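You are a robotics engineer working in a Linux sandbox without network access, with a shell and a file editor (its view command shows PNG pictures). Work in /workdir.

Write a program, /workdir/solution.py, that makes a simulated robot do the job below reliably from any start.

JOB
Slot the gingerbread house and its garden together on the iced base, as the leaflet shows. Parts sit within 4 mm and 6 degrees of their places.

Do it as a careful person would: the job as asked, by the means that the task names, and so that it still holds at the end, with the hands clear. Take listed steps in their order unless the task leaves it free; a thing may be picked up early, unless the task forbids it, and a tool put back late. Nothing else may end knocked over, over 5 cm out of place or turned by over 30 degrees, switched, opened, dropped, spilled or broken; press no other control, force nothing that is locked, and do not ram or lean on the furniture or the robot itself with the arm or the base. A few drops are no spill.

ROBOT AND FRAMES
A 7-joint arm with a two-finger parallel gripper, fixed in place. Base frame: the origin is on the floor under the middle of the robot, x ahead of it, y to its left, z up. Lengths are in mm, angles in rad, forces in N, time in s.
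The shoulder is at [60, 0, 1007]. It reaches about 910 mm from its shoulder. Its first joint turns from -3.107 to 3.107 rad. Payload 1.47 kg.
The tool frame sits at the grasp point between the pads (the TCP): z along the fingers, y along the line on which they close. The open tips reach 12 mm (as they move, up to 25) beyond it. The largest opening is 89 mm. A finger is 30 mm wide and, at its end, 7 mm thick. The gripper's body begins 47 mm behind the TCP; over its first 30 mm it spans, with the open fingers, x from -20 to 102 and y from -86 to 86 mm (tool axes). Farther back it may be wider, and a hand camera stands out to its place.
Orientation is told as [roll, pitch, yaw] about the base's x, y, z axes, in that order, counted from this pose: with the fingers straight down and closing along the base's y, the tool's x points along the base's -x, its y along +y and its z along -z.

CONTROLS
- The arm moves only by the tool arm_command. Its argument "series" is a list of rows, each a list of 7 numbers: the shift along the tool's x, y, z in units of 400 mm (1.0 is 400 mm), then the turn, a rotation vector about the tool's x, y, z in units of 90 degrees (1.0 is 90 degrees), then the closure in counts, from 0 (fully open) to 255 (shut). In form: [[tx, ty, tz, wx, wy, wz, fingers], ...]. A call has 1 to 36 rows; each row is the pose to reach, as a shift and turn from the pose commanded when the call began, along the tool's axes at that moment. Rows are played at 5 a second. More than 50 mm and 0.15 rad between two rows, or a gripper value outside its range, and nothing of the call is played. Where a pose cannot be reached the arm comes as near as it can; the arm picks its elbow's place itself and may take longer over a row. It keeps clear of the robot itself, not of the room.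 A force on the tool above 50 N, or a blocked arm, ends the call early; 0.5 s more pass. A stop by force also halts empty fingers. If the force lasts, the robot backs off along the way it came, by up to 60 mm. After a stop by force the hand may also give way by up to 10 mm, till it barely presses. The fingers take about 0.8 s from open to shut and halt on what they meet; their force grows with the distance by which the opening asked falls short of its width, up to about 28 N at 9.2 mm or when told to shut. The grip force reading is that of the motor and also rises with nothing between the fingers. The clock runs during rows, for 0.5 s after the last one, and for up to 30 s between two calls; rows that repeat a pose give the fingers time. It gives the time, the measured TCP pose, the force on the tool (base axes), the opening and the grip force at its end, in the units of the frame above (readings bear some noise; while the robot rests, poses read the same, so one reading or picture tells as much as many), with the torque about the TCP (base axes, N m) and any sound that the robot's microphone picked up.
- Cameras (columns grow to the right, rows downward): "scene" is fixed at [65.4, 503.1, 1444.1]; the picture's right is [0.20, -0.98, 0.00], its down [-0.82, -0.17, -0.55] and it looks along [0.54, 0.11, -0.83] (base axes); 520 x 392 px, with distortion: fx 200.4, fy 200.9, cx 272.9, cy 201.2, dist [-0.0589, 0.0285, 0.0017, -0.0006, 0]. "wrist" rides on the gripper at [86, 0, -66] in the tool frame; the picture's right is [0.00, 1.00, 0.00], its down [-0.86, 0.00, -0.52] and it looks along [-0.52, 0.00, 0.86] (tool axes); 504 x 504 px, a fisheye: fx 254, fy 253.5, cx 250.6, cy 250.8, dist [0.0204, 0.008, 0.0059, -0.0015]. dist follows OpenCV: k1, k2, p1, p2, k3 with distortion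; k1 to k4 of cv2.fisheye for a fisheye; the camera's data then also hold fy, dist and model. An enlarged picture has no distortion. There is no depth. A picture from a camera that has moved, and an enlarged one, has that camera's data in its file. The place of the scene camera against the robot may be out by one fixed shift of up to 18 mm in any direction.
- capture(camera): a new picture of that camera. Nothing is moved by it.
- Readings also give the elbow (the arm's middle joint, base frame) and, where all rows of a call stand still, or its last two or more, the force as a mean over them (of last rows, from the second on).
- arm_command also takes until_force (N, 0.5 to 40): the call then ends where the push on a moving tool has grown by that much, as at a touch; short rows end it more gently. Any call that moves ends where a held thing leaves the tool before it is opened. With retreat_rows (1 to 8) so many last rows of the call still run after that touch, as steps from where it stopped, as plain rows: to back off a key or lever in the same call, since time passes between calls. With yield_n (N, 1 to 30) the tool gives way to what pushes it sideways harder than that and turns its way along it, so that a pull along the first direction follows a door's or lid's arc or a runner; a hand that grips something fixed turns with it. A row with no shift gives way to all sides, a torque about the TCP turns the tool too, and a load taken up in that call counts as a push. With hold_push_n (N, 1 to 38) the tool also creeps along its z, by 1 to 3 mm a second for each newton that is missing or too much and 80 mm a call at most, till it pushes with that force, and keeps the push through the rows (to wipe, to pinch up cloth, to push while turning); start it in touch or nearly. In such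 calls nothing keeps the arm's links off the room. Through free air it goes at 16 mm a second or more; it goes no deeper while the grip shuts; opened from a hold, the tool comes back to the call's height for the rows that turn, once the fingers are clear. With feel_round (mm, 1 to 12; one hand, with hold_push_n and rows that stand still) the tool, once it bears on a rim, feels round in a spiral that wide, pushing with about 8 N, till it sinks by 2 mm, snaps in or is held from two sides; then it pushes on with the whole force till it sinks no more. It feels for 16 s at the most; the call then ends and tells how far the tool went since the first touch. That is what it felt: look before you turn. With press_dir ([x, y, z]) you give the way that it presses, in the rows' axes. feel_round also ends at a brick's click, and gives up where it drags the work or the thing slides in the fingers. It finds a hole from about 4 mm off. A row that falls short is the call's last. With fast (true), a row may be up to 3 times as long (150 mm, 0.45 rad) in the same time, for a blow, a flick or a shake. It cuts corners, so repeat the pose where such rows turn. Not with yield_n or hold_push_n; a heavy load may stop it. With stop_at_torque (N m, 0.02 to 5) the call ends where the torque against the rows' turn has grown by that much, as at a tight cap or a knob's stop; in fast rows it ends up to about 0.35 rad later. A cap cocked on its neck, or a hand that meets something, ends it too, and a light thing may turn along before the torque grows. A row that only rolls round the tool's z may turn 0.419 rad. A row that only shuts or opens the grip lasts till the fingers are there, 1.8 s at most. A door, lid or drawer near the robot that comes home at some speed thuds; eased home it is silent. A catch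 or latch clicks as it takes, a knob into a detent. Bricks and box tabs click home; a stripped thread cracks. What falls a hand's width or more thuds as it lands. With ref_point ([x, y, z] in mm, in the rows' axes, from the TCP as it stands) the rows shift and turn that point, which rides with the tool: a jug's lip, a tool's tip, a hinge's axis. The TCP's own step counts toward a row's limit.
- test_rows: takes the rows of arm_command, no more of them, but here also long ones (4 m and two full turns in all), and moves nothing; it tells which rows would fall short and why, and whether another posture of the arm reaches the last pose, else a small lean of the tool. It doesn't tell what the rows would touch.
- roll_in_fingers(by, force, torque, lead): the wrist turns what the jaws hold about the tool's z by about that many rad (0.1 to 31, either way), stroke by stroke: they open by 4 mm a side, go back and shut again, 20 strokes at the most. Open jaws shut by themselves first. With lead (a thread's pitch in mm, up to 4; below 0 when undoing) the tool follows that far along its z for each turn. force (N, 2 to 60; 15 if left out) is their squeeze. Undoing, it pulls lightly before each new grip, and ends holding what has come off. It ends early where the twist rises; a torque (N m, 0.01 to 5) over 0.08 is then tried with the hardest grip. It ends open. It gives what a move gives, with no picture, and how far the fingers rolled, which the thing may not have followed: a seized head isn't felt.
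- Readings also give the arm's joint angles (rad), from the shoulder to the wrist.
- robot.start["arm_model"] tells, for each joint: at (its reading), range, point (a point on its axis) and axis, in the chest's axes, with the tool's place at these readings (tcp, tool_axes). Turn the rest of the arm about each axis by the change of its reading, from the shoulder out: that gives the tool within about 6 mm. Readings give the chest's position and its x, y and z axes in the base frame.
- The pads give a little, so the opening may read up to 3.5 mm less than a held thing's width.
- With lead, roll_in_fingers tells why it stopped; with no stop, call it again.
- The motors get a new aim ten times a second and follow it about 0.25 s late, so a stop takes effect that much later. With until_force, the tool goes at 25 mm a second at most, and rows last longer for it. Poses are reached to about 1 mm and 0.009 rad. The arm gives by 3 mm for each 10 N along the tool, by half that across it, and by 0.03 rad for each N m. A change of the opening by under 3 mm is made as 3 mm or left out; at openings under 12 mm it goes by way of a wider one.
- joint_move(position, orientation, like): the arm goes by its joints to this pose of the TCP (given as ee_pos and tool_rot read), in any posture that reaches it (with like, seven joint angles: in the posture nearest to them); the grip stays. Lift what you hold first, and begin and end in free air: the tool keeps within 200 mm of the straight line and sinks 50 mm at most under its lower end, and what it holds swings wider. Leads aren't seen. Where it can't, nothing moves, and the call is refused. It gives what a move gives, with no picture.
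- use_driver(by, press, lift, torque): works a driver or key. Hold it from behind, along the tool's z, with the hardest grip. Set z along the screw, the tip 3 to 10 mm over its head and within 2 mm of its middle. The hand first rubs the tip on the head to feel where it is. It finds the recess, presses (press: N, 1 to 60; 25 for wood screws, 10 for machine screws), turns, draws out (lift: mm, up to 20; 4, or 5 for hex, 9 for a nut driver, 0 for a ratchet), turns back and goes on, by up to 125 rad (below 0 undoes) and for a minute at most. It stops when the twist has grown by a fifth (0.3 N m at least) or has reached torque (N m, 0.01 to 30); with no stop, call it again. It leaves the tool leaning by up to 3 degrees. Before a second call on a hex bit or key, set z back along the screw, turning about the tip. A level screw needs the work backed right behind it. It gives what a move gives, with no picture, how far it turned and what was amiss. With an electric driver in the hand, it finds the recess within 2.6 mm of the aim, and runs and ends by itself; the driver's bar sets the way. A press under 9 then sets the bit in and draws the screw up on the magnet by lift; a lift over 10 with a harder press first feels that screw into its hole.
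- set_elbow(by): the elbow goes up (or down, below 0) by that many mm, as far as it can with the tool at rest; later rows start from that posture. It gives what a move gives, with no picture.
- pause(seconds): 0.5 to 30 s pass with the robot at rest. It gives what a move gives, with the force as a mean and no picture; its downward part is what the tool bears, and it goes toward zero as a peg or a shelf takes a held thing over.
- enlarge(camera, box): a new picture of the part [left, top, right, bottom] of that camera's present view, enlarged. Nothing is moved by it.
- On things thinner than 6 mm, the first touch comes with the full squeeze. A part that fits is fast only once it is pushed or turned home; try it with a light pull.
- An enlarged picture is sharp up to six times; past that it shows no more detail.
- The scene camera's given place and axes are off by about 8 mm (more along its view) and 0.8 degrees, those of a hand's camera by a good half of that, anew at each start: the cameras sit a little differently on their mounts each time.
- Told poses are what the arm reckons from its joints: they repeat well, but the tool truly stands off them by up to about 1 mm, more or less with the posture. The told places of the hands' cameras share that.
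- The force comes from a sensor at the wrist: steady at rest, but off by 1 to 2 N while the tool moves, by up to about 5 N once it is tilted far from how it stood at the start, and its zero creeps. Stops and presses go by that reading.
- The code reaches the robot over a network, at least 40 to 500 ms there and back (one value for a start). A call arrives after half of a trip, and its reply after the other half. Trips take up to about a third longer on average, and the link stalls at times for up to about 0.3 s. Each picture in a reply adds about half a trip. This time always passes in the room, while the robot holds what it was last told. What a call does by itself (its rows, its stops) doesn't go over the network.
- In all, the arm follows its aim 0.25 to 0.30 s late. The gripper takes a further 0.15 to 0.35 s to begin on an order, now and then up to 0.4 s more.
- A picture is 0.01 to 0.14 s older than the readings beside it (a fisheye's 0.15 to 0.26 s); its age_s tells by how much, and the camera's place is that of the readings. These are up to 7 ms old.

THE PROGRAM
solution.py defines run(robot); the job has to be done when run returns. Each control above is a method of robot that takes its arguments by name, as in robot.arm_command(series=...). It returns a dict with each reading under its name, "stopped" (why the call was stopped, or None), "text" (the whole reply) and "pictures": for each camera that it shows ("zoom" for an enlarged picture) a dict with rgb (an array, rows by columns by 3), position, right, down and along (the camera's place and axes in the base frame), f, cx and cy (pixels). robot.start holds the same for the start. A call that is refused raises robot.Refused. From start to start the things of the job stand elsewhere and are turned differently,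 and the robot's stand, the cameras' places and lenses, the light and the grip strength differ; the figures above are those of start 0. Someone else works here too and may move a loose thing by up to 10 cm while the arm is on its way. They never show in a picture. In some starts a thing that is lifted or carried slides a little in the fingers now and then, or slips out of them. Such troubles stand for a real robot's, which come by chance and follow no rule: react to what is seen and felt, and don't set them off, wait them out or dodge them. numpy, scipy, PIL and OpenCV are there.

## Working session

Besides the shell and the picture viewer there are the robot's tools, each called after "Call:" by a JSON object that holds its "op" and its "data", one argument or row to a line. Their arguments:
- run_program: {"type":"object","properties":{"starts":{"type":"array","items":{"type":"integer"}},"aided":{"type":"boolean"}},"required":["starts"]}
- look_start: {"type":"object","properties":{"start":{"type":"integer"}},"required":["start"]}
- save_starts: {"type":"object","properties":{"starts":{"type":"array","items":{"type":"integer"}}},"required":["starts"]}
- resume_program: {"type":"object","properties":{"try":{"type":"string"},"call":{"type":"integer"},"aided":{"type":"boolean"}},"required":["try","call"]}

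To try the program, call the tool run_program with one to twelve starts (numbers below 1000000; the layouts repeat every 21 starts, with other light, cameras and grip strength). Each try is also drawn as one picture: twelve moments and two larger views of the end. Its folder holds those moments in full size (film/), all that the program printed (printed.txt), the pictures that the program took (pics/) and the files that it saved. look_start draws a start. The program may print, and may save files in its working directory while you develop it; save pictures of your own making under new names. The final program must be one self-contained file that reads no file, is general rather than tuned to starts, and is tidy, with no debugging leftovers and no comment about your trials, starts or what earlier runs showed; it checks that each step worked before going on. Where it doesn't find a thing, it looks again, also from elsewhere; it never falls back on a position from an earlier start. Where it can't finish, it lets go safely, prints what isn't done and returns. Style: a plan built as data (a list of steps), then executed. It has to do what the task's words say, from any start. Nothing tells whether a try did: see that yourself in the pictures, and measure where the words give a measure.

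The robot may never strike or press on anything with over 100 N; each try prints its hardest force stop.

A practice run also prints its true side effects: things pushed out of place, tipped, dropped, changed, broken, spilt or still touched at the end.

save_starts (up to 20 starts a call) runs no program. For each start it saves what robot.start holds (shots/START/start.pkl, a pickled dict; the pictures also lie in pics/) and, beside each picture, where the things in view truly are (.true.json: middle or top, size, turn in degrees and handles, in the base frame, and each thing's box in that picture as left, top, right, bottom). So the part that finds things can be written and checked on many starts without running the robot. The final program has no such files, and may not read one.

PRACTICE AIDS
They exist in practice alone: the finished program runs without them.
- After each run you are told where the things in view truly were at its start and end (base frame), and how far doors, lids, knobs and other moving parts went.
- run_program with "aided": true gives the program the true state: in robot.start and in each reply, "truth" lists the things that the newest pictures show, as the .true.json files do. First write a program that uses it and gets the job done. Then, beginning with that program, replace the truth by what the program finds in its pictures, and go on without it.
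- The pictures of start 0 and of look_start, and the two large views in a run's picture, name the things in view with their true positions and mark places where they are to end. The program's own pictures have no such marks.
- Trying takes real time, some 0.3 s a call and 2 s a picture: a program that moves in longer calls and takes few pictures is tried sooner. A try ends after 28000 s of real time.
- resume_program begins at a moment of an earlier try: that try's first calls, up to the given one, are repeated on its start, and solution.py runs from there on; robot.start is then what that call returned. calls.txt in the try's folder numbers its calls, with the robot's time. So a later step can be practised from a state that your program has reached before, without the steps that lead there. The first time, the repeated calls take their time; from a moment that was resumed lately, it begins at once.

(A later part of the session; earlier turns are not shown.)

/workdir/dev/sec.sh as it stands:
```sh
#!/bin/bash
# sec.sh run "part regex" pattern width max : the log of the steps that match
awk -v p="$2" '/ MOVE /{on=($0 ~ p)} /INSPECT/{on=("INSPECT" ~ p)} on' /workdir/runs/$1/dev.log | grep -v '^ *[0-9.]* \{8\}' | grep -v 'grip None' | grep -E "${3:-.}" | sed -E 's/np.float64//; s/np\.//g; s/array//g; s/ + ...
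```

```bash
cd /workdir; dev/sec.sh 032_start0 "snow|roof|chim" "MOVE|examined|PROBE|TROUB|STOP|grip|RECOG|closed|SOUND|way_up|vote|measured" 170; grep -n "force on the tool\b" runs/032_start0/dev.log | grep -v "as much" | cut -c1-200; grep STOP runs/032_start0/dev.log | grep -v "as much" | cut -c1-200
```

```text
 445.0 MOVE snowman
 445.0 grip (([-1., -1., 41.]), ([ 0.8, 0.5, -0.3]), 'lean 20 20 cost 9.7', 'w', (30.0), 'to', ([-112., 70., -9.])) 5.8s
 445.0 grip (([ 6., 11., 50.]), ([ 0.4, 0.7, -0.5]), 'lean 30 30 cost 8.4', 'w', (22.6), 'to', ([-112., 70., -9.])) 0.8s
 461.4 measured True 
 465.7 measured True 
 471.9 closed 30.0 F 17.0 joints [ 0.27 1.15 -0.42 0.94 0.73 0.88 2.25]
 471.9 way_up [-4.93 0. 29.59]
 478.7 STOP  4: the held thing left the tool; the commanded pose is [-0.1, -0.5, -0.4] w 22.1
 478.7 TROUBLE the arm didn't get through
 493.1 RECOGNISE (True_, True_) [821. 83. 768.] [813.5 80.9 768.8] [ 0.01 -0. 1. ] 
 519.4 examined True [599.8 15.9 -12. -0. 0. -90.2] 
 519.4 grip (([ 4., -15., 51.]), ([-0.2, 0.9, 0.3]), 'lean 20 20 cost 9.1', 'w', (22.6), 'to', ([-112., 70., -9.])) 0.5s
 519.4 grip (([ 1., -1., 56.]), ([ 0.5, -0.8, -0.3]), 'lean 20 20 cost 6.3', 'w', (22.6), 'to', ([-112., 70., -9.])) 0.4s
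 526.1 measured True 
 528.4 measured True 
 533.7 closed 21.3 F 15.4 joints [ 0.29 1.03 -0.2 1.08 -0.11 0.8 0.9 ]
 533.7 way_up [ 0. 0. 30.]
 560.5 STOP  10: force [-0.7, -0.1, -0.1] w 21.3
 560.5 PROBE [0. 0.] at [ 0.24 -0.07 -0.21 -0.07 -0.05 -0.14] F [-0.33 -0.24 0.8 ] end 1.4
 569.9 examined True [ 0.4 -0.6 1.3 -0.2 0.1 2.4] 
 569.9 MOVE left roof panel
 569.9 grip (([ 0., -5., 33.]), ([0., 1., 0.]), 'lean 0 40 cost 8.1', 'w', (18.0), 'to', ([-36., 40., 70.])) 2.3s
 579.7 measured True TRUE [-2.4 -0. 0.3] yaw -0.2 tilt 0
 582.5 measured True TRUE [-2.1 0.5 0.3] yaw -0.2 tilt 0
 588.1 closed 17.6 F 2.5 joints [ 0.28 0.76 0.17 1.46 -0.16 0.93 -0.27]
 590.0 STOP  7: the held thing left the tool; the commanded pose is [-0.7, -0.1, 0.0] w 16.5
 590.0 TROUBLE the left roof panel didn't come up
 607.5 examined True [ 169.7 29. -235.1 1.5 40. 4.4] TRUE [-1.7 0.7 0.6] yaw -0.2 tilt 0
 607.5 grip (([ 0., -5., 33.]), ([0., 1., 0.]), 'lean 0 40 cost 8.1', 'w', (18.0), 'to', ([-36., 40., 70.])) 0.2s
 614.6 measured True TRUE [-2.1 0.8 0.6] yaw -0.1 tilt 0
 617.5 measured True TRUE [-2. 1.1 0.5] yaw -0.1 tilt 0
 623.4 closed 17.6 F 2.6 joints [ 0.28 0.77 0.18 1.46 -0.16 0.93 -0.28]
 649.4 PROBE [0. 0.] at [ 0.08 0.25 10.3 0.03 0.14 0.32] F [-0.78 -0.09 1.83] end 0.0
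 664.4 STOP  3: forcee [-0.7, 0.2, -0.5] w 17.6
 664.4 PROBE [-0.2 -1.1] at [-0.46 -1.71 6.97 -0.03 0.11 -0.01] F [0.12 0.43 1.01] end -0.0
 685.2 STOP  4: forcee [-0.5, 0.2, -0.5] w 17.6
 685.2 PROBE [-0.3 1.4] at [ 0.17 1.41 6.11 -0.17 0.27 -0.05] F [-0.17 -0.18 0.78] end -0.0
 706.7 PROBE [-0.2 -0.6] at [-0.51 -0.14 -2.01 0. 0.1 0.05] F [-0.49 -0.19 -0.28] end -0.0
 723.0 examined True [-0.5 0.4 -0.6 0.2 0.4 -0. ] TRUE [0. 0.7 0.7] yaw 0.3 tilt 40
 723.0 MOVE right roof panel
 723.0 grip (([ 0., -5., 33.]), ([0., 1., 0.]), 'lean 0 40 cost 8.4', 'w', (18.0), 'to', ([36., 40., 70.])) 0.1s
 731.4 measured True TRUE [-1.5 0.8 0.3] yaw -0.2 tilt 0
 734.1 measured True TRUE [-1.4 1.1 0.3] yaw -0.2 tilt 0
 739.7 closed 17.6 F 2.7 joints [ 0.27 1. -0.06 1.03 0.06 1.12 -0.55]
 744.6 STOP  7: the held thing left the tool; the commanded pose is [-1.0, -0.6, -0.6] w 16.5
 744.6 TROUBLE the arm didn't get through
 765.2 RECOGNISE (True_, True_) [649. 262. 768.] [655.2 264.9 771.7] [0. 0. 1.] TRUE [-2.4 0.6 0.3] yaw -0.1 tilt 0
 786.8 examined True [206.1 40.6 80.5 -1.2 -40. 3.4] TRUE [-2.1 0.1 0.3] yaw -0.2 tilt 0
 786.8 grip (([ 0., -5., 33.]), ([0., 1., 0.]), 'lean 0 40 cost 8.1', 'w', (18.0), 'to', ([36., 40., 70.])) 0.1s
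 792.9 measured True TRUE [-2.8 0.6 0.3] yaw -0.1 tilt 0
 795.2 measured True TRUE [-2.6 0.7 0.3] yaw -0.1 tilt 0
 800.8 closed 17.6 F 3.0 joints [ 0.48 0.8 -0.09 1.38 0.08 0.96 -0.37]
 800.8 way_up [ 0. 0. 30.]
 827.6 PROBE [0. 0.] at [-0.24 0.14 -1.66 0.15 0.18 0.12] F [ 0.09 -0.23 2.03] end 0.0
 834.8 examined True [-0. -0.5 -0.9 0.2 1.7 -0.6] TRUE [-1.6 -0.2 0.1] yaw 0.2 tilt 40
 834.8 MOVE chimney
 834.8 grip (([ 0., 0., 34.]), ([0., 1., 0.]), 'lean 0 0 cost 0.4', 'w', (31.2), 'to', ([ 0., 40., 97.])) 0.6s
 844.0 measured True 
 846.6 measured True 
 852.3 closed 30.5 F 4.6 joints [ 0.28 0.39 -0.1 2.06 0.06 0.69 -0.64]
 870.9 PROBE [0. 0.] at [-0.32 -0.19 -0.34 0.1 0.37 -0.01] F [-0.56 -0.05 2.2 ] end 0.0
 879.3 examined True [ 0.7 0.4 -0.3 -0.3 -0. -0.5] 
1403:1610.1   STOP stopped in row 24: the force on the tool passed its limit at 54 N (the [-5.8, -4.5, 4.7] w 8.1
 478.7   STOP stopped in row 4: the held thing left the tool; the commanded pose is  [-0.1, -0.5, -0.4] w 22.1
 590.0   STOP stopped in row 7: the held thing left the tool; the commanded pose is  [-0.7, -0.1, 0.0] w 16.5
 744.6   STOP stopped in row 7: the held thing left the tool; the commanded pose is  [-1.0, -0.6, -0.6] w 16.5
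1610.1   STOP stopped in row 24: the force on the tool passed its limit at 54 N (the [-5.8, -4.5, 4.7] w 8.1
```

View /workdir/runs/032_start0/film.png

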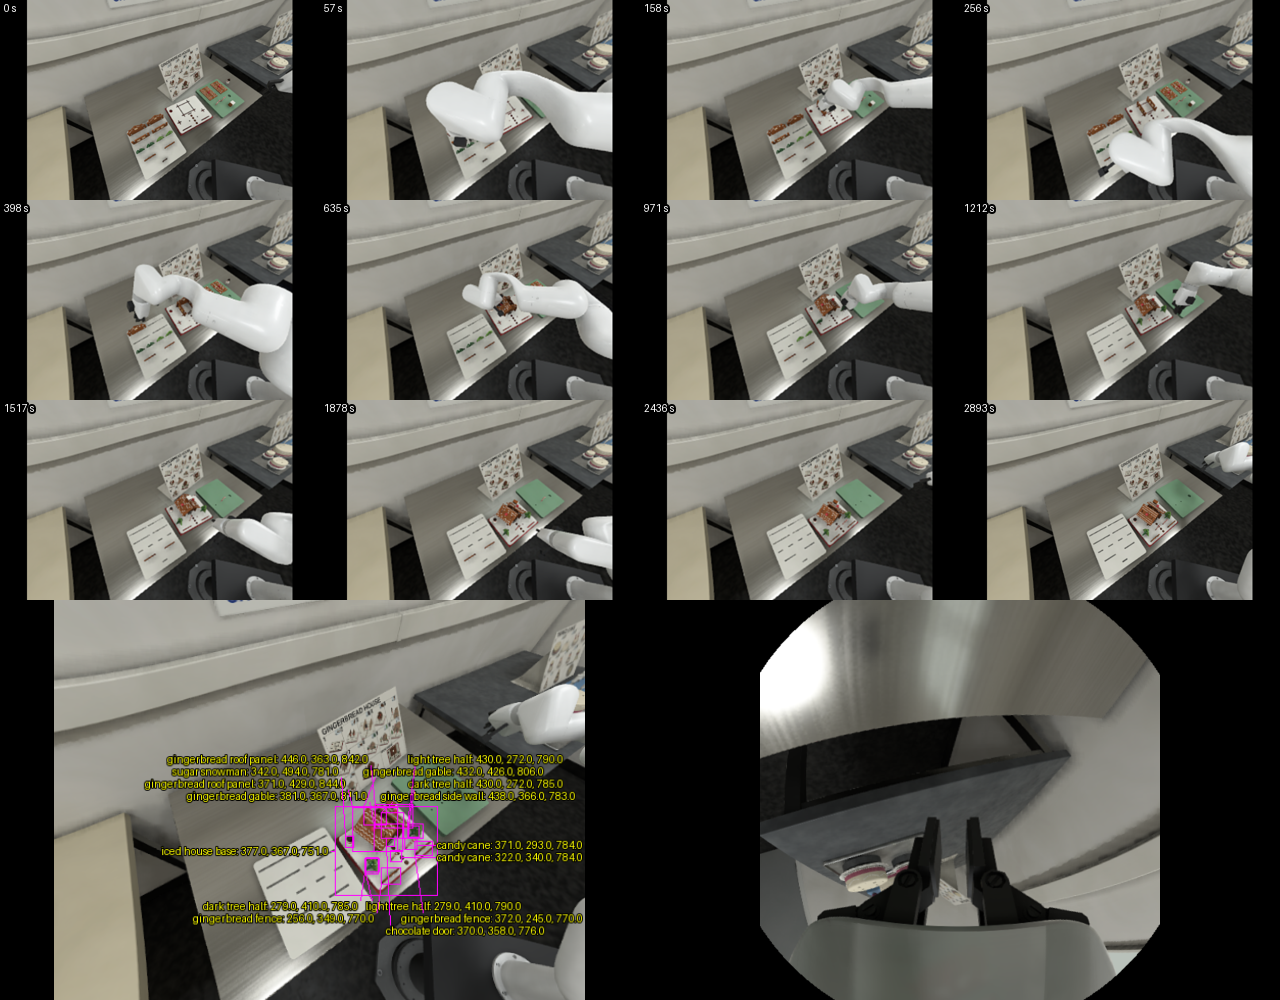

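```bash
cd /workdir && wc -l src/*.py dev/hooks.py && cat src/00_head.py src/10_solids.py
```

```text
   115 src/00_head.py
   184 src/10_solids.py
   115 src/20_shapes.py
   120 src/30_views.py
   148 src/40_fit.py
   226 src/45_search.py
   215 src/50_arm.py
   180 src/60_plan.py
   209 src/65_grips.py
   486 src/70_scene.py
   130 src/75_insert.py
   218 src/80_build.py
   165 dev/hooks.py
  2511 total
"""Builds the gingerbread house and its garden on the iced base, in the leaflet's order.

Every thing is known by its shape. It is found by its colours, and its pose is then measured by
fitting its outline to the pictures. Lengths are in mm, angles in rad, poses are 4 x 4 matrices.
"""

from collections import namedtuple
from contextlib import suppress
from functools import lru_cache
from itertools import product

import cv2
import numpy as np
from scipy.ndimage import (gaussian_filter, gaussian_filter1d, grey_opening, maximum_filter, minimum_filter,
                           uniform_filter, uniform_filter1d)
from scipy.spatial.transform import Rotation
from scipy.special import expit

X, Y, Z = np.eye(3)
DEG = np.pi / 180


# ---------------------------------------------------------------------------------------------
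# Poses
# ---------------------------------------------------------------------------------------------

def unit(v):
    v = np.asarray(v, float)
    return v / (np.linalg.norm(v, axis=-1, keepdims=True) + 1e-12)


def pose(rotation=np.eye(3), position=(0, 0, 0)):
    T = np.eye(4)
    T[:3, :3], T[:3, 3] = rotation, position
    return T


def shift(x=0.0, y=0.0, z=0.0):
    return pose(position=(x, y, z))


def turn(axis, angle):
    return pose(Rotation.from_rotvec(np.multiply(axis, angle)).as_matrix())


def spot(x, y, z=0.0, yaw=0.0):
    return shift(x, y, z) @ turn(Z, yaw)


def inverse(T):
    return pose(T[:3, :3].T, -T[:3, :3].T @ T[:3, 3])


def twist(step):
    """The pose given by a shift and a rotation vector."""
    return pose(Rotation.from_rotvec(step[3:]).as_matrix(), step[:3])


def between(A, B):
    """The shift and the rotation vector from A to B, in A's axes."""
    T = inverse(A) @ B
    return np.r_[T[:3, 3], Rotation.from_matrix(T[:3, :3]).as_rotvec()]


def apart(A, B):
    """The distance and the angle between two poses."""
    step = between(A, B)
    return np.linalg.norm(step[:3]), np.linalg.norm(step[3:])


def carry(T, points):
    return np.asarray(points, float) @ T[:3, :3].T + T[:3, 3]


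def bearing(v):
    return np.arctan2(v[1], v[0])


def wrap(angle):
    return (angle + np.pi) % (2 * np.pi) - np.pi


def ramp(value, low, high):
    return np.clip((value - low) / (high - low), 0, 1)


class Frame:
    """A pose that rides on another one."""

    def __init__(self, local, parent=None):
        self.local, self.parent = local, parent

    @property
    def pose(self):
        return self.local if self.parent is None else self.parent.pose @ self.local

    @property
    def position(self):
        return self.pose[:3, 3]

    def put(self, T, parent=None):
        self.local, self.parent = (T if parent is None else inverse(parent.pose) @ T), parent

    def rides_on(self, frame):
        return self is frame or (self.parent is not None and self.parent.rides_on(frame))


class Body(Frame):
    """A thing of known shape."""

    def __init__(self, name, shape, local, parent=None):
        super().__init__(local, parent)
        self.name, self.shape = name, shape


# ---------------------------------------------------------------------------------------------
# Solids
# ---------------------------------------------------------------------------------------------

Edges = namedtuple("Edges", "points tangents left right colours")


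class Region:
    """The signed distance to a flat outline with holes."""

    def __init__(self, outline, holes=()):
        outline = np.array(outline, float)
        self.cell = max(0.2, np.ptp(outline, axis=0).max() / 700)
        self.low, self.high = outline.min(0) - 20, outline.max(0) + 20
        mask = np.zeros(np.ceil((self.high - self.low) / self.cell).astype(int)[::-1] + 1, np.uint8)
        for fill, loop in [(1, outline)] + [(0, hole) for hole in holes]:
            corners = np.round((np.array(loop) - self.low) / self.cell * 16).astype(np.int32)
            cv2.fillPoly(mask, [corners], fill, shift=4)
        outside, inside = (cv2.distanceTransform(m, cv2.DIST_L2, 0) for m in (1 - mask, mask))
        self.field = (outside - inside) * self.cell

    def distance(self, u, v):
        near_u, near_v = np.clip(u, self.low[0], self.high[0]), np.clip(v, self.low[1], self.high[1])
        column = ((near_u - self.low[0]) / self.cell + 0.5).astype(int)
        row = ((near_v - self.low[1]) / self.cell + 0.5).astype(int)
        return self.field[row, column] + np.hypot(u - near_u, v - near_v)


def loft_edges(rings, colours, spacing, caps=None):
    """Points along the edges of the skin over a stack of rings, with the normals on both sides."""
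    onward = np.roll(rings, -1, 1)
    faces = unit(np.cross(onward[:-1] - rings[1:], onward[1:] - rings[:-1]))
    if caps is None:
        caps = unit([-np.cross(rings[0], onward[0]).sum(0), np.cross(rings[-1], onward[-1]).sum(0)])
    bands = np.concatenate([np.broadcast_to(caps[0], faces[:1].shape), faces,
                            np.broadcast_to(caps[1], faces[:1].shape)])
    colours = np.broadcast_to(colours, len(rings))[:, None].repeat(rings.shape[1], 1)
    around, along = (rings, onward, bands[:-1], bands[1:]), (rings[:-1], rings[1:], np.roll(faces, 1, 1), faces)
    start, end, left, right = (np.r_[a.reshape(-1, 3), b.reshape(-1, 3)] for a, b in zip(around, along))
    colours = np.r_[colours.ravel(), colours[:-1].ravel()]
    counts = np.ceil(np.linalg.norm(end - start, axis=1) / spacing).astype(int)
    edge = np.repeat(np.arange(len(counts)), counts)
    share = (np.arange(len(edge)) - (np.cumsum(counts) - counts)[edge] + 0.5) / counts[edge]
    points = start[edge] + share[:, None] * (end - start)[edge]
    return Edges(points, unit(end - start)[edge], left[edge], right[edge], colours[edge])


def joined(edge_sets):
    return Edges(*(np.concatenate(field) for field in zip(*edge_sets)))


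def counterclockwise(loop):
    loop = np.array(loop, float)
    onward = np.roll(loop, -1, 0)
    return loop if (loop[:, 0] * onward[:, 1] - loop[:, 1] * onward[:, 0]).sum() > 0 else loop[::-1]


class Solid:
    """A piece of a shape: its edges, and the signed distance to it."""

    def __init__(self, colour, edges, field, frame, low, high):
        self.colour, self.field, self.frame, self.back = colour, field, frame, inverse(frame)
        self.low, self.high = np.array(low, float), np.array(high, float)
        self.corners = carry(frame, list(product(*zip(low, high))))
        self.edges = Edges(carry(frame, edges.points), *(v @ frame[:3, :3].T for v in edges[1:4]), edges.colours)

    def distance(self, points, cap):
        points = carry(self.back, points)
        near = ((points > self.low - cap) & (points < self.high + cap)).all(-1)
        distance = np.full(near.shape, float(cap))
        distance[near] = np.minimum(self.field(points[near]), cap)
        return distance

    def hit(self, origin, rays, margin):
        """How far each ray goes till it comes within the margin of the solid."""
        origin, rays = carry(self.back, origin), rays @ self.frame[:3, :3] + 1e-9
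        a, b = (self.low - margin - origin) / rays, (self.high + margin - origin) / rays
        enter, leave = np.maximum(np.minimum(a, b).max(1), 0), np.maximum(a, b).min(1)
        depth, through = np.full(len(rays), np.inf), np.flatnonzero(leave > enter)
        if len(through):
            steps = np.linspace(enter[through], leave[through], 40, axis=1)
            inside = self.field(origin + steps[..., None] * rays[through, None]) < margin
            depth[through] = np.where(inside, steps, np.inf).min(1)
        return depth


def prism(colour, outline, bottom, top, holes=(), frame=np.eye(4), spacing=1.5, rims_only=False):
    """An outline drawn out along z. With rims_only it is known by the rims of its top face alone."""
    region = Region(outline, holes)

    def field(p):
        across, along = region.distance(p[..., 0], p[..., 1]), np.maximum(bottom - p[..., 2], p[..., 2] - top)
        return np.hypot(np.maximum(across, 0), np.maximum(along, 0)) + np.minimum(np.maximum(across, along), 0)

    loops = [counterclockwise(outline)] + [counterclockwise(hole)[::-1] for hole in holes]
    rings = [np.array([np.c_[loop, np.full(len(loop), z)] for z in (bottom, top)]) for loop in loops]
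    edges = joined(loft_edges(ring, colour, spacing, (-Z, Z)) for ring in rings)
    if rims_only:
        edges = Edges(*(column[edges.right[:, 2] > 0.9] for column in edges))
        edges = edges._replace(left=0.01 * edges.left - Z)
    return Solid(colour, edges, field, frame, [*loops[0].min(0), bottom], [*loops[0].max(0), top])


def lathe(colour, profile, frame=np.eye(4), sides=24, spacing=2.0):
    """The solid swept by a profile of (radius, height), listed from the bottom up."""
    region = Region(mirrored(profile))
    rings = np.array([np.c_[circle(r, count=sides), np.full(sides, z)] for r, z in profile])
    return Solid(colour, loft_edges(rings, colour, spacing),
                 lambda p: region.distance(np.hypot(p[..., 0], p[..., 1]), p[..., 2]),
                 frame, rings.min((0, 1)), rings.max((0, 1)))


def circle(radius, x=0.0, y=0.0, count=24, first=0.0, last=None):
    angles = np.linspace(0, 2 * np.pi, count, endpoint=False) if last is None else np.linspace(first, last, count)
    return np.c_[x + radius * np.cos(angles), y + radius * np.sin(angles)]


def rectangle(length, width, x=0.0, y=0.0, corner=0.0):
    return np.concatenate([
        circle(corner, x + sx * (length / 2 - corner), y + sy * (width / 2 - corner),
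               5 if corner else 1, k * np.pi / 2, (k + 1) * np.pi / 2)
        for k, (sx, sy) in enumerate([(1, 1), (-1, 1), (-1, -1), (1, -1)])])


def mirrored(half):
    """The whole outline from its right half, listed from the bottom up."""
    half = np.array(half, float)
    return np.r_[half, half[half[:, 0] > 0][::-1] * (-1, 1)]


class Shape:
    """A union of solids.

    gloss: how much its edges count even where their colour is off
    clarity: the share of its outline that pictures bring out
    """

    def __init__(self, *solids, gloss=0.0, clarity=1.0):
        self.solids, self.gloss, self.clarity = solids, gloss, clarity
        self.low = np.min([solid.corners.min(0) for solid in solids], 0)
        self.high = np.max([solid.corners.max(0) for solid in solids], 0)
        self.centre, self.radius = (self.low + self.high) / 2, np.linalg.norm(self.high - self.low) / 2
        edges = joined(solid.edges for solid in solids)
        on_skin = np.abs(self.distance(edges.points)) < 0.7
        self.edges = Edges(*(field[on_skin] for field in edges))
        _, sparse = np.unique(np.round(self.edges.points / 3), axis=0, return_index=True)
        self.points = self.edges.points[sparse]

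    def distance(self, points, cap=3.0):
        """The signed distance of the points, told up to the cap."""
        near = ((points > self.low - cap) & (points < self.high + cap)).all(-1)
        distance = np.full(near.shape, float(cap))
        if near.any():
            distance[near] = np.min([solid.distance(points[near], cap) for solid in self.solids], 0)
        return distance


def carry_many(poses, points):
    return points @ poses[:, :3, :3].transpose(0, 2, 1) + poses[:, None, :3, 3]


def stood(shape, T):
    """The pose of a shape, turned as T, with its middle over the origin and its lowest point at z = 0."""
    points = carry(T, shape.edges.points)
    return shift(*-carry(T, shape.centre)[:2], -points[:, 2].min()) @ T


def clearance(shape, poses, bodies, cap):
    """The least distance from the bodies of a shape at each of the poses, told up to the cap."""
    poses = np.reshape(poses, (-1, 4, 4))
    least = np.full(len(poses), float(cap))
    for body in bodies:
        there = inverse(body.pose) @ poses
        back = np.linalg.inv(there)
        near = least > -1
        for one, other, placed in ((shape, body.shape, there), (body.shape, shape, back)):
            corners = carry_many(placed, np.array(list(product(*zip(one.low, one.high)))))
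            near &= ((corners.min(1) < other.high + cap) & (corners.max(1) > other.low - cap)).all(1)
        for one, other, placed in ((shape, body.shape, there), (body.shape, shape, back)):
            if near.any():
                least[near] = np.minimum(least[near], other.distance(carry_many(placed[near], one.points), cap).min(1))
    return least
```

```bash
cd /workdir && cat src/20_shapes.py
```

```text
# ---------------------------------------------------------------------------------------------
# The kit, and the hand
# ---------------------------------------------------------------------------------------------

BROWN, CHOCOLATE, DARK_GREEN, LIGHT_GREEN, RED, WHITE, MINT, ORANGE, INK, PLAIN = range(10)
BLACK = CHOCOLATE

THICK = 6.0
PLAY = 1.2
BOARD = 20.0
DEPTH = 9.0
STOCK_DEPTH = 11.0
SLOPE = 40 * DEG
UPRIGHT = turn(X, np.pi / 2)
SIDEWAYS = pose(np.c_[Y, Z, X])


def plate(colour, half):
    """A flat part that stands on the origin, along x."""
    return Shape(prism(colour, mirrored(half), -THICK / 2, THICK / 2, frame=UPRIGHT))


def slot(length, x, y):
    return rectangle(length + 1.6, THICK + PLAY, x, y)


def slot_across(length, x, y):
    return rectangle(THICK + PLAY, length + 1.6, x, y)


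def iced_base():
    holes = [slot(30, 0, -12), circle(12.25, -112, 70), slot(120, 0, 0), slot(120, 0, 80)]
    for side in (-1, 1):
        holes += [slot_across(112, 45 * side, 40), slot(70, 78 * side, -94), circle(4.5, 34 * side, -58),
                  slot(30, 102 * side, -35), slot_across(30, 102 * side, -35)]
    return Shape(prism(WHITE, rectangle(268, 218, corner=15), -DEPTH, 0, holes, spacing=2, rims_only=True),
                 prism(PLAIN, rectangle(280, 230), -BOARD - 1, -DEPTH, spacing=5),
                 *(prism(BROWN, circle(8, 0, -32 - 21 * k), -0.5, 0.3) for k in range(4)))


def parts_rack():
    holes = [slot(30, 0, -235)] + [slot(length, side * x, y) for side in (-1, 1) for length, x, y in (
        (120, 66, 0), (112, 66, -60), (30, 34, -120), (30, 100, -120), (70, 66, -180))]
    outline = rectangle(272, 300, 0, -115, 12)
    return Shape(prism(WHITE, outline, -STOCK_DEPTH, 0, holes, spacing=3, rims_only=True),
                 prism(PLAIN, outline, -BOARD, -STOCK_DEPTH, spacing=8))


def candy_cane():
    shaft = [(3.7, z) for z in np.linspace(0, 53, 14)]
    solids = [lathe(PLAIN, shaft[::13], sides=16)]
    solids += [lathe(RED, shaft[k:k + 2], sides=16, spacing=1.1) for k in range(1, 13, 2)]
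    crook = np.r_[circle(9, 9, 53, 8, np.pi, 0), [(18, 49)]]
    for colour, start, end in zip([RED, WHITE] * 4, crook, crook[1:]):
        frame = shift(start[0], 0, start[1]) @ turn(Y, np.arctan2(*(end - start)))
        solids.append(lathe(colour, [(4, 0), (4, np.linalg.norm(end - start))], frame, 16, 1.1))
    return Shape(*solids, clarity=0.55)


def sugar_snowman():
    return Shape(
        lathe(WHITE, [(11.5, 0), (11.5, 10), (14, 12.5), (15, 16.5), (14.2, 21.5), (12, 26), (9.5, 29)]),
        lathe(RED, [(10.2, 29), (10.8, 30.5), (10.2, 32)]),
        lathe(WHITE, [(9, 32), (10.6, 35), (11, 38), (10.4, 41.5), (8.5, 45)]),
        lathe(CHOCOLATE, [(11.7, 45), (11.7, 47)]),
        lathe(CHOCOLATE, [(7, 47), (7, 57)]),
        lathe(ORANGE, [(1.3, 10), (1.3, 15)], shift(z=38) @ UPRIGHT, 12, 0.7), gloss=0.7)


TREE = [(15, 0), (15, 12), (27, 12), (16.7, 31), (22.7, 31), (12.3, 49), (17.4, 49)]
WALL = plate(BROWN, [(56, 0), (56, 62), (45, 62), (43.6, 59), (43.6, 31), (36.4, 31), (36.4, 59), (35, 62)])
GABLE = plate(BROWN, [(40, 0), (41.4, 3), (41.4, 32), (48.6, 32), (48.6, 3), (50, 0), (60, 0), (60, 58), (40.2, 74.6),
                      (45.3, 80.6), (46, 83.9), (38.3, 90.3), (35, 89.2), (30.2, 83), (0, 108.3)])
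DOOR = plate(CHOCOLATE, np.r_[[(15, 0)], circle(15, 0, 34, 5, 0, np.pi / 2).round(6)])
FENCE = plate(BROWN, [(35, 0), (35, 29.6), (28, 36.4), (21, 29.5), (14, 36.4), (7, 29.5), (0, 36.4)])
DARK_TREE = plate(DARK_GREEN, TREE + [(6.7, 66), (5, 66), (3.6, 63), (3.6, 33)])
LIGHT_TREE = plate(LIGHT_GREEN, [(3.6, 34.6), (3.6, 3), (5, 0)] + TREE + [(0, 76)])
ROOF = Shape(prism(BROWN, rectangle(90, 124), 0, THICK, [rectangle(16, 8.4, 0, y) for y in (-40, 40)]),
             lathe(RED, [(9, 6), (9, 16), (7.5, 20.5), (4.5, 23), (0.5, 24)]))
CHIMNEY = Shape(prism(BROWN, mirrored([(0, 11.5), (14.8, 0), (14.8, 38)]), -13, 13, frame=UPRIGHT),
                prism(WHITE, rectangle(31.4, 27.2, corner=1.5), 38, 40))
CANE = candy_cane()
SNOWMAN = sugar_snowman()
BASE = iced_base()
RACK = parts_rack()
TRAY = Shape(prism(MINT, rectangle(271, 300, 0, -68, 12), -BOARD, 0, spacing=3, rims_only=True))
LEANING = turn(X, 60 * DEG)
LEAFLET = Shape(prism(PLAIN, rectangle(430, 305, 0, 150), -4, 4, frame=LEANING, spacing=4),
                prism(PLAIN, rectangle(430, 150, 0, 75), 0, 3, spacing=8))
TABLE = Shape(prism(PLAIN, rectangle(3000, 3000), -40, 0, spacing=3000))


def fingertip(opening):
    return np.interp(opening, [22, 47, 70, 89], [25, 23.5, 19, 12])


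@lru_cache(maxsize=None)
def hand(opening):
    """The gripper, the hand camera and the wrist, in the tool frame."""
    pad, tip = opening / 2, fingertip(opening)
    knuckle = np.interp(opening, [0, 22, 47, 89], [53, 62, 73, 86])
    solids = [prism(BLACK, mirrored([(22, -45), (26, -52), (38, -110), (38, -165)]), -54, 54, frame=UPRIGHT, spacing=3),
              prism(BLACK, rectangle(24, 30, -47), -125, -82, spacing=3),
              lathe(BLACK, [(46, -300), (46, -165)], spacing=6)]
    for side in (-1, 1):
        links = [(pad + 1, tip - 40), (pad + 16, tip - 38), (pad + 22, tip - 44), (knuckle - 6, tip - 62),
                 (knuckle, tip - 68), (knuckle, tip - 80), (pad + 1, tip - 80)]
        solids += [prism(BLACK, rectangle(30, 7, 0, side * (pad + 3.5)), tip - 40, tip, spacing=3),
                   prism(BLACK, rectangle(20, 7, 0, side * (pad + 10.5)), tip - 45, tip - 8, spacing=3),
                   prism(BLACK, np.multiply(links, (side, 1)), -18, 18, frame=SIDEWAYS, spacing=3)]
    camera = prism(BLACK, [(30, -135), (30, -100), (74, -66), (100, -62), (111, -75), (111, -110)], -18, 18,
                   frame=UPRIGHT, spacing=3)
    return Shape(*solids), Shape(*solids, camera)
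```

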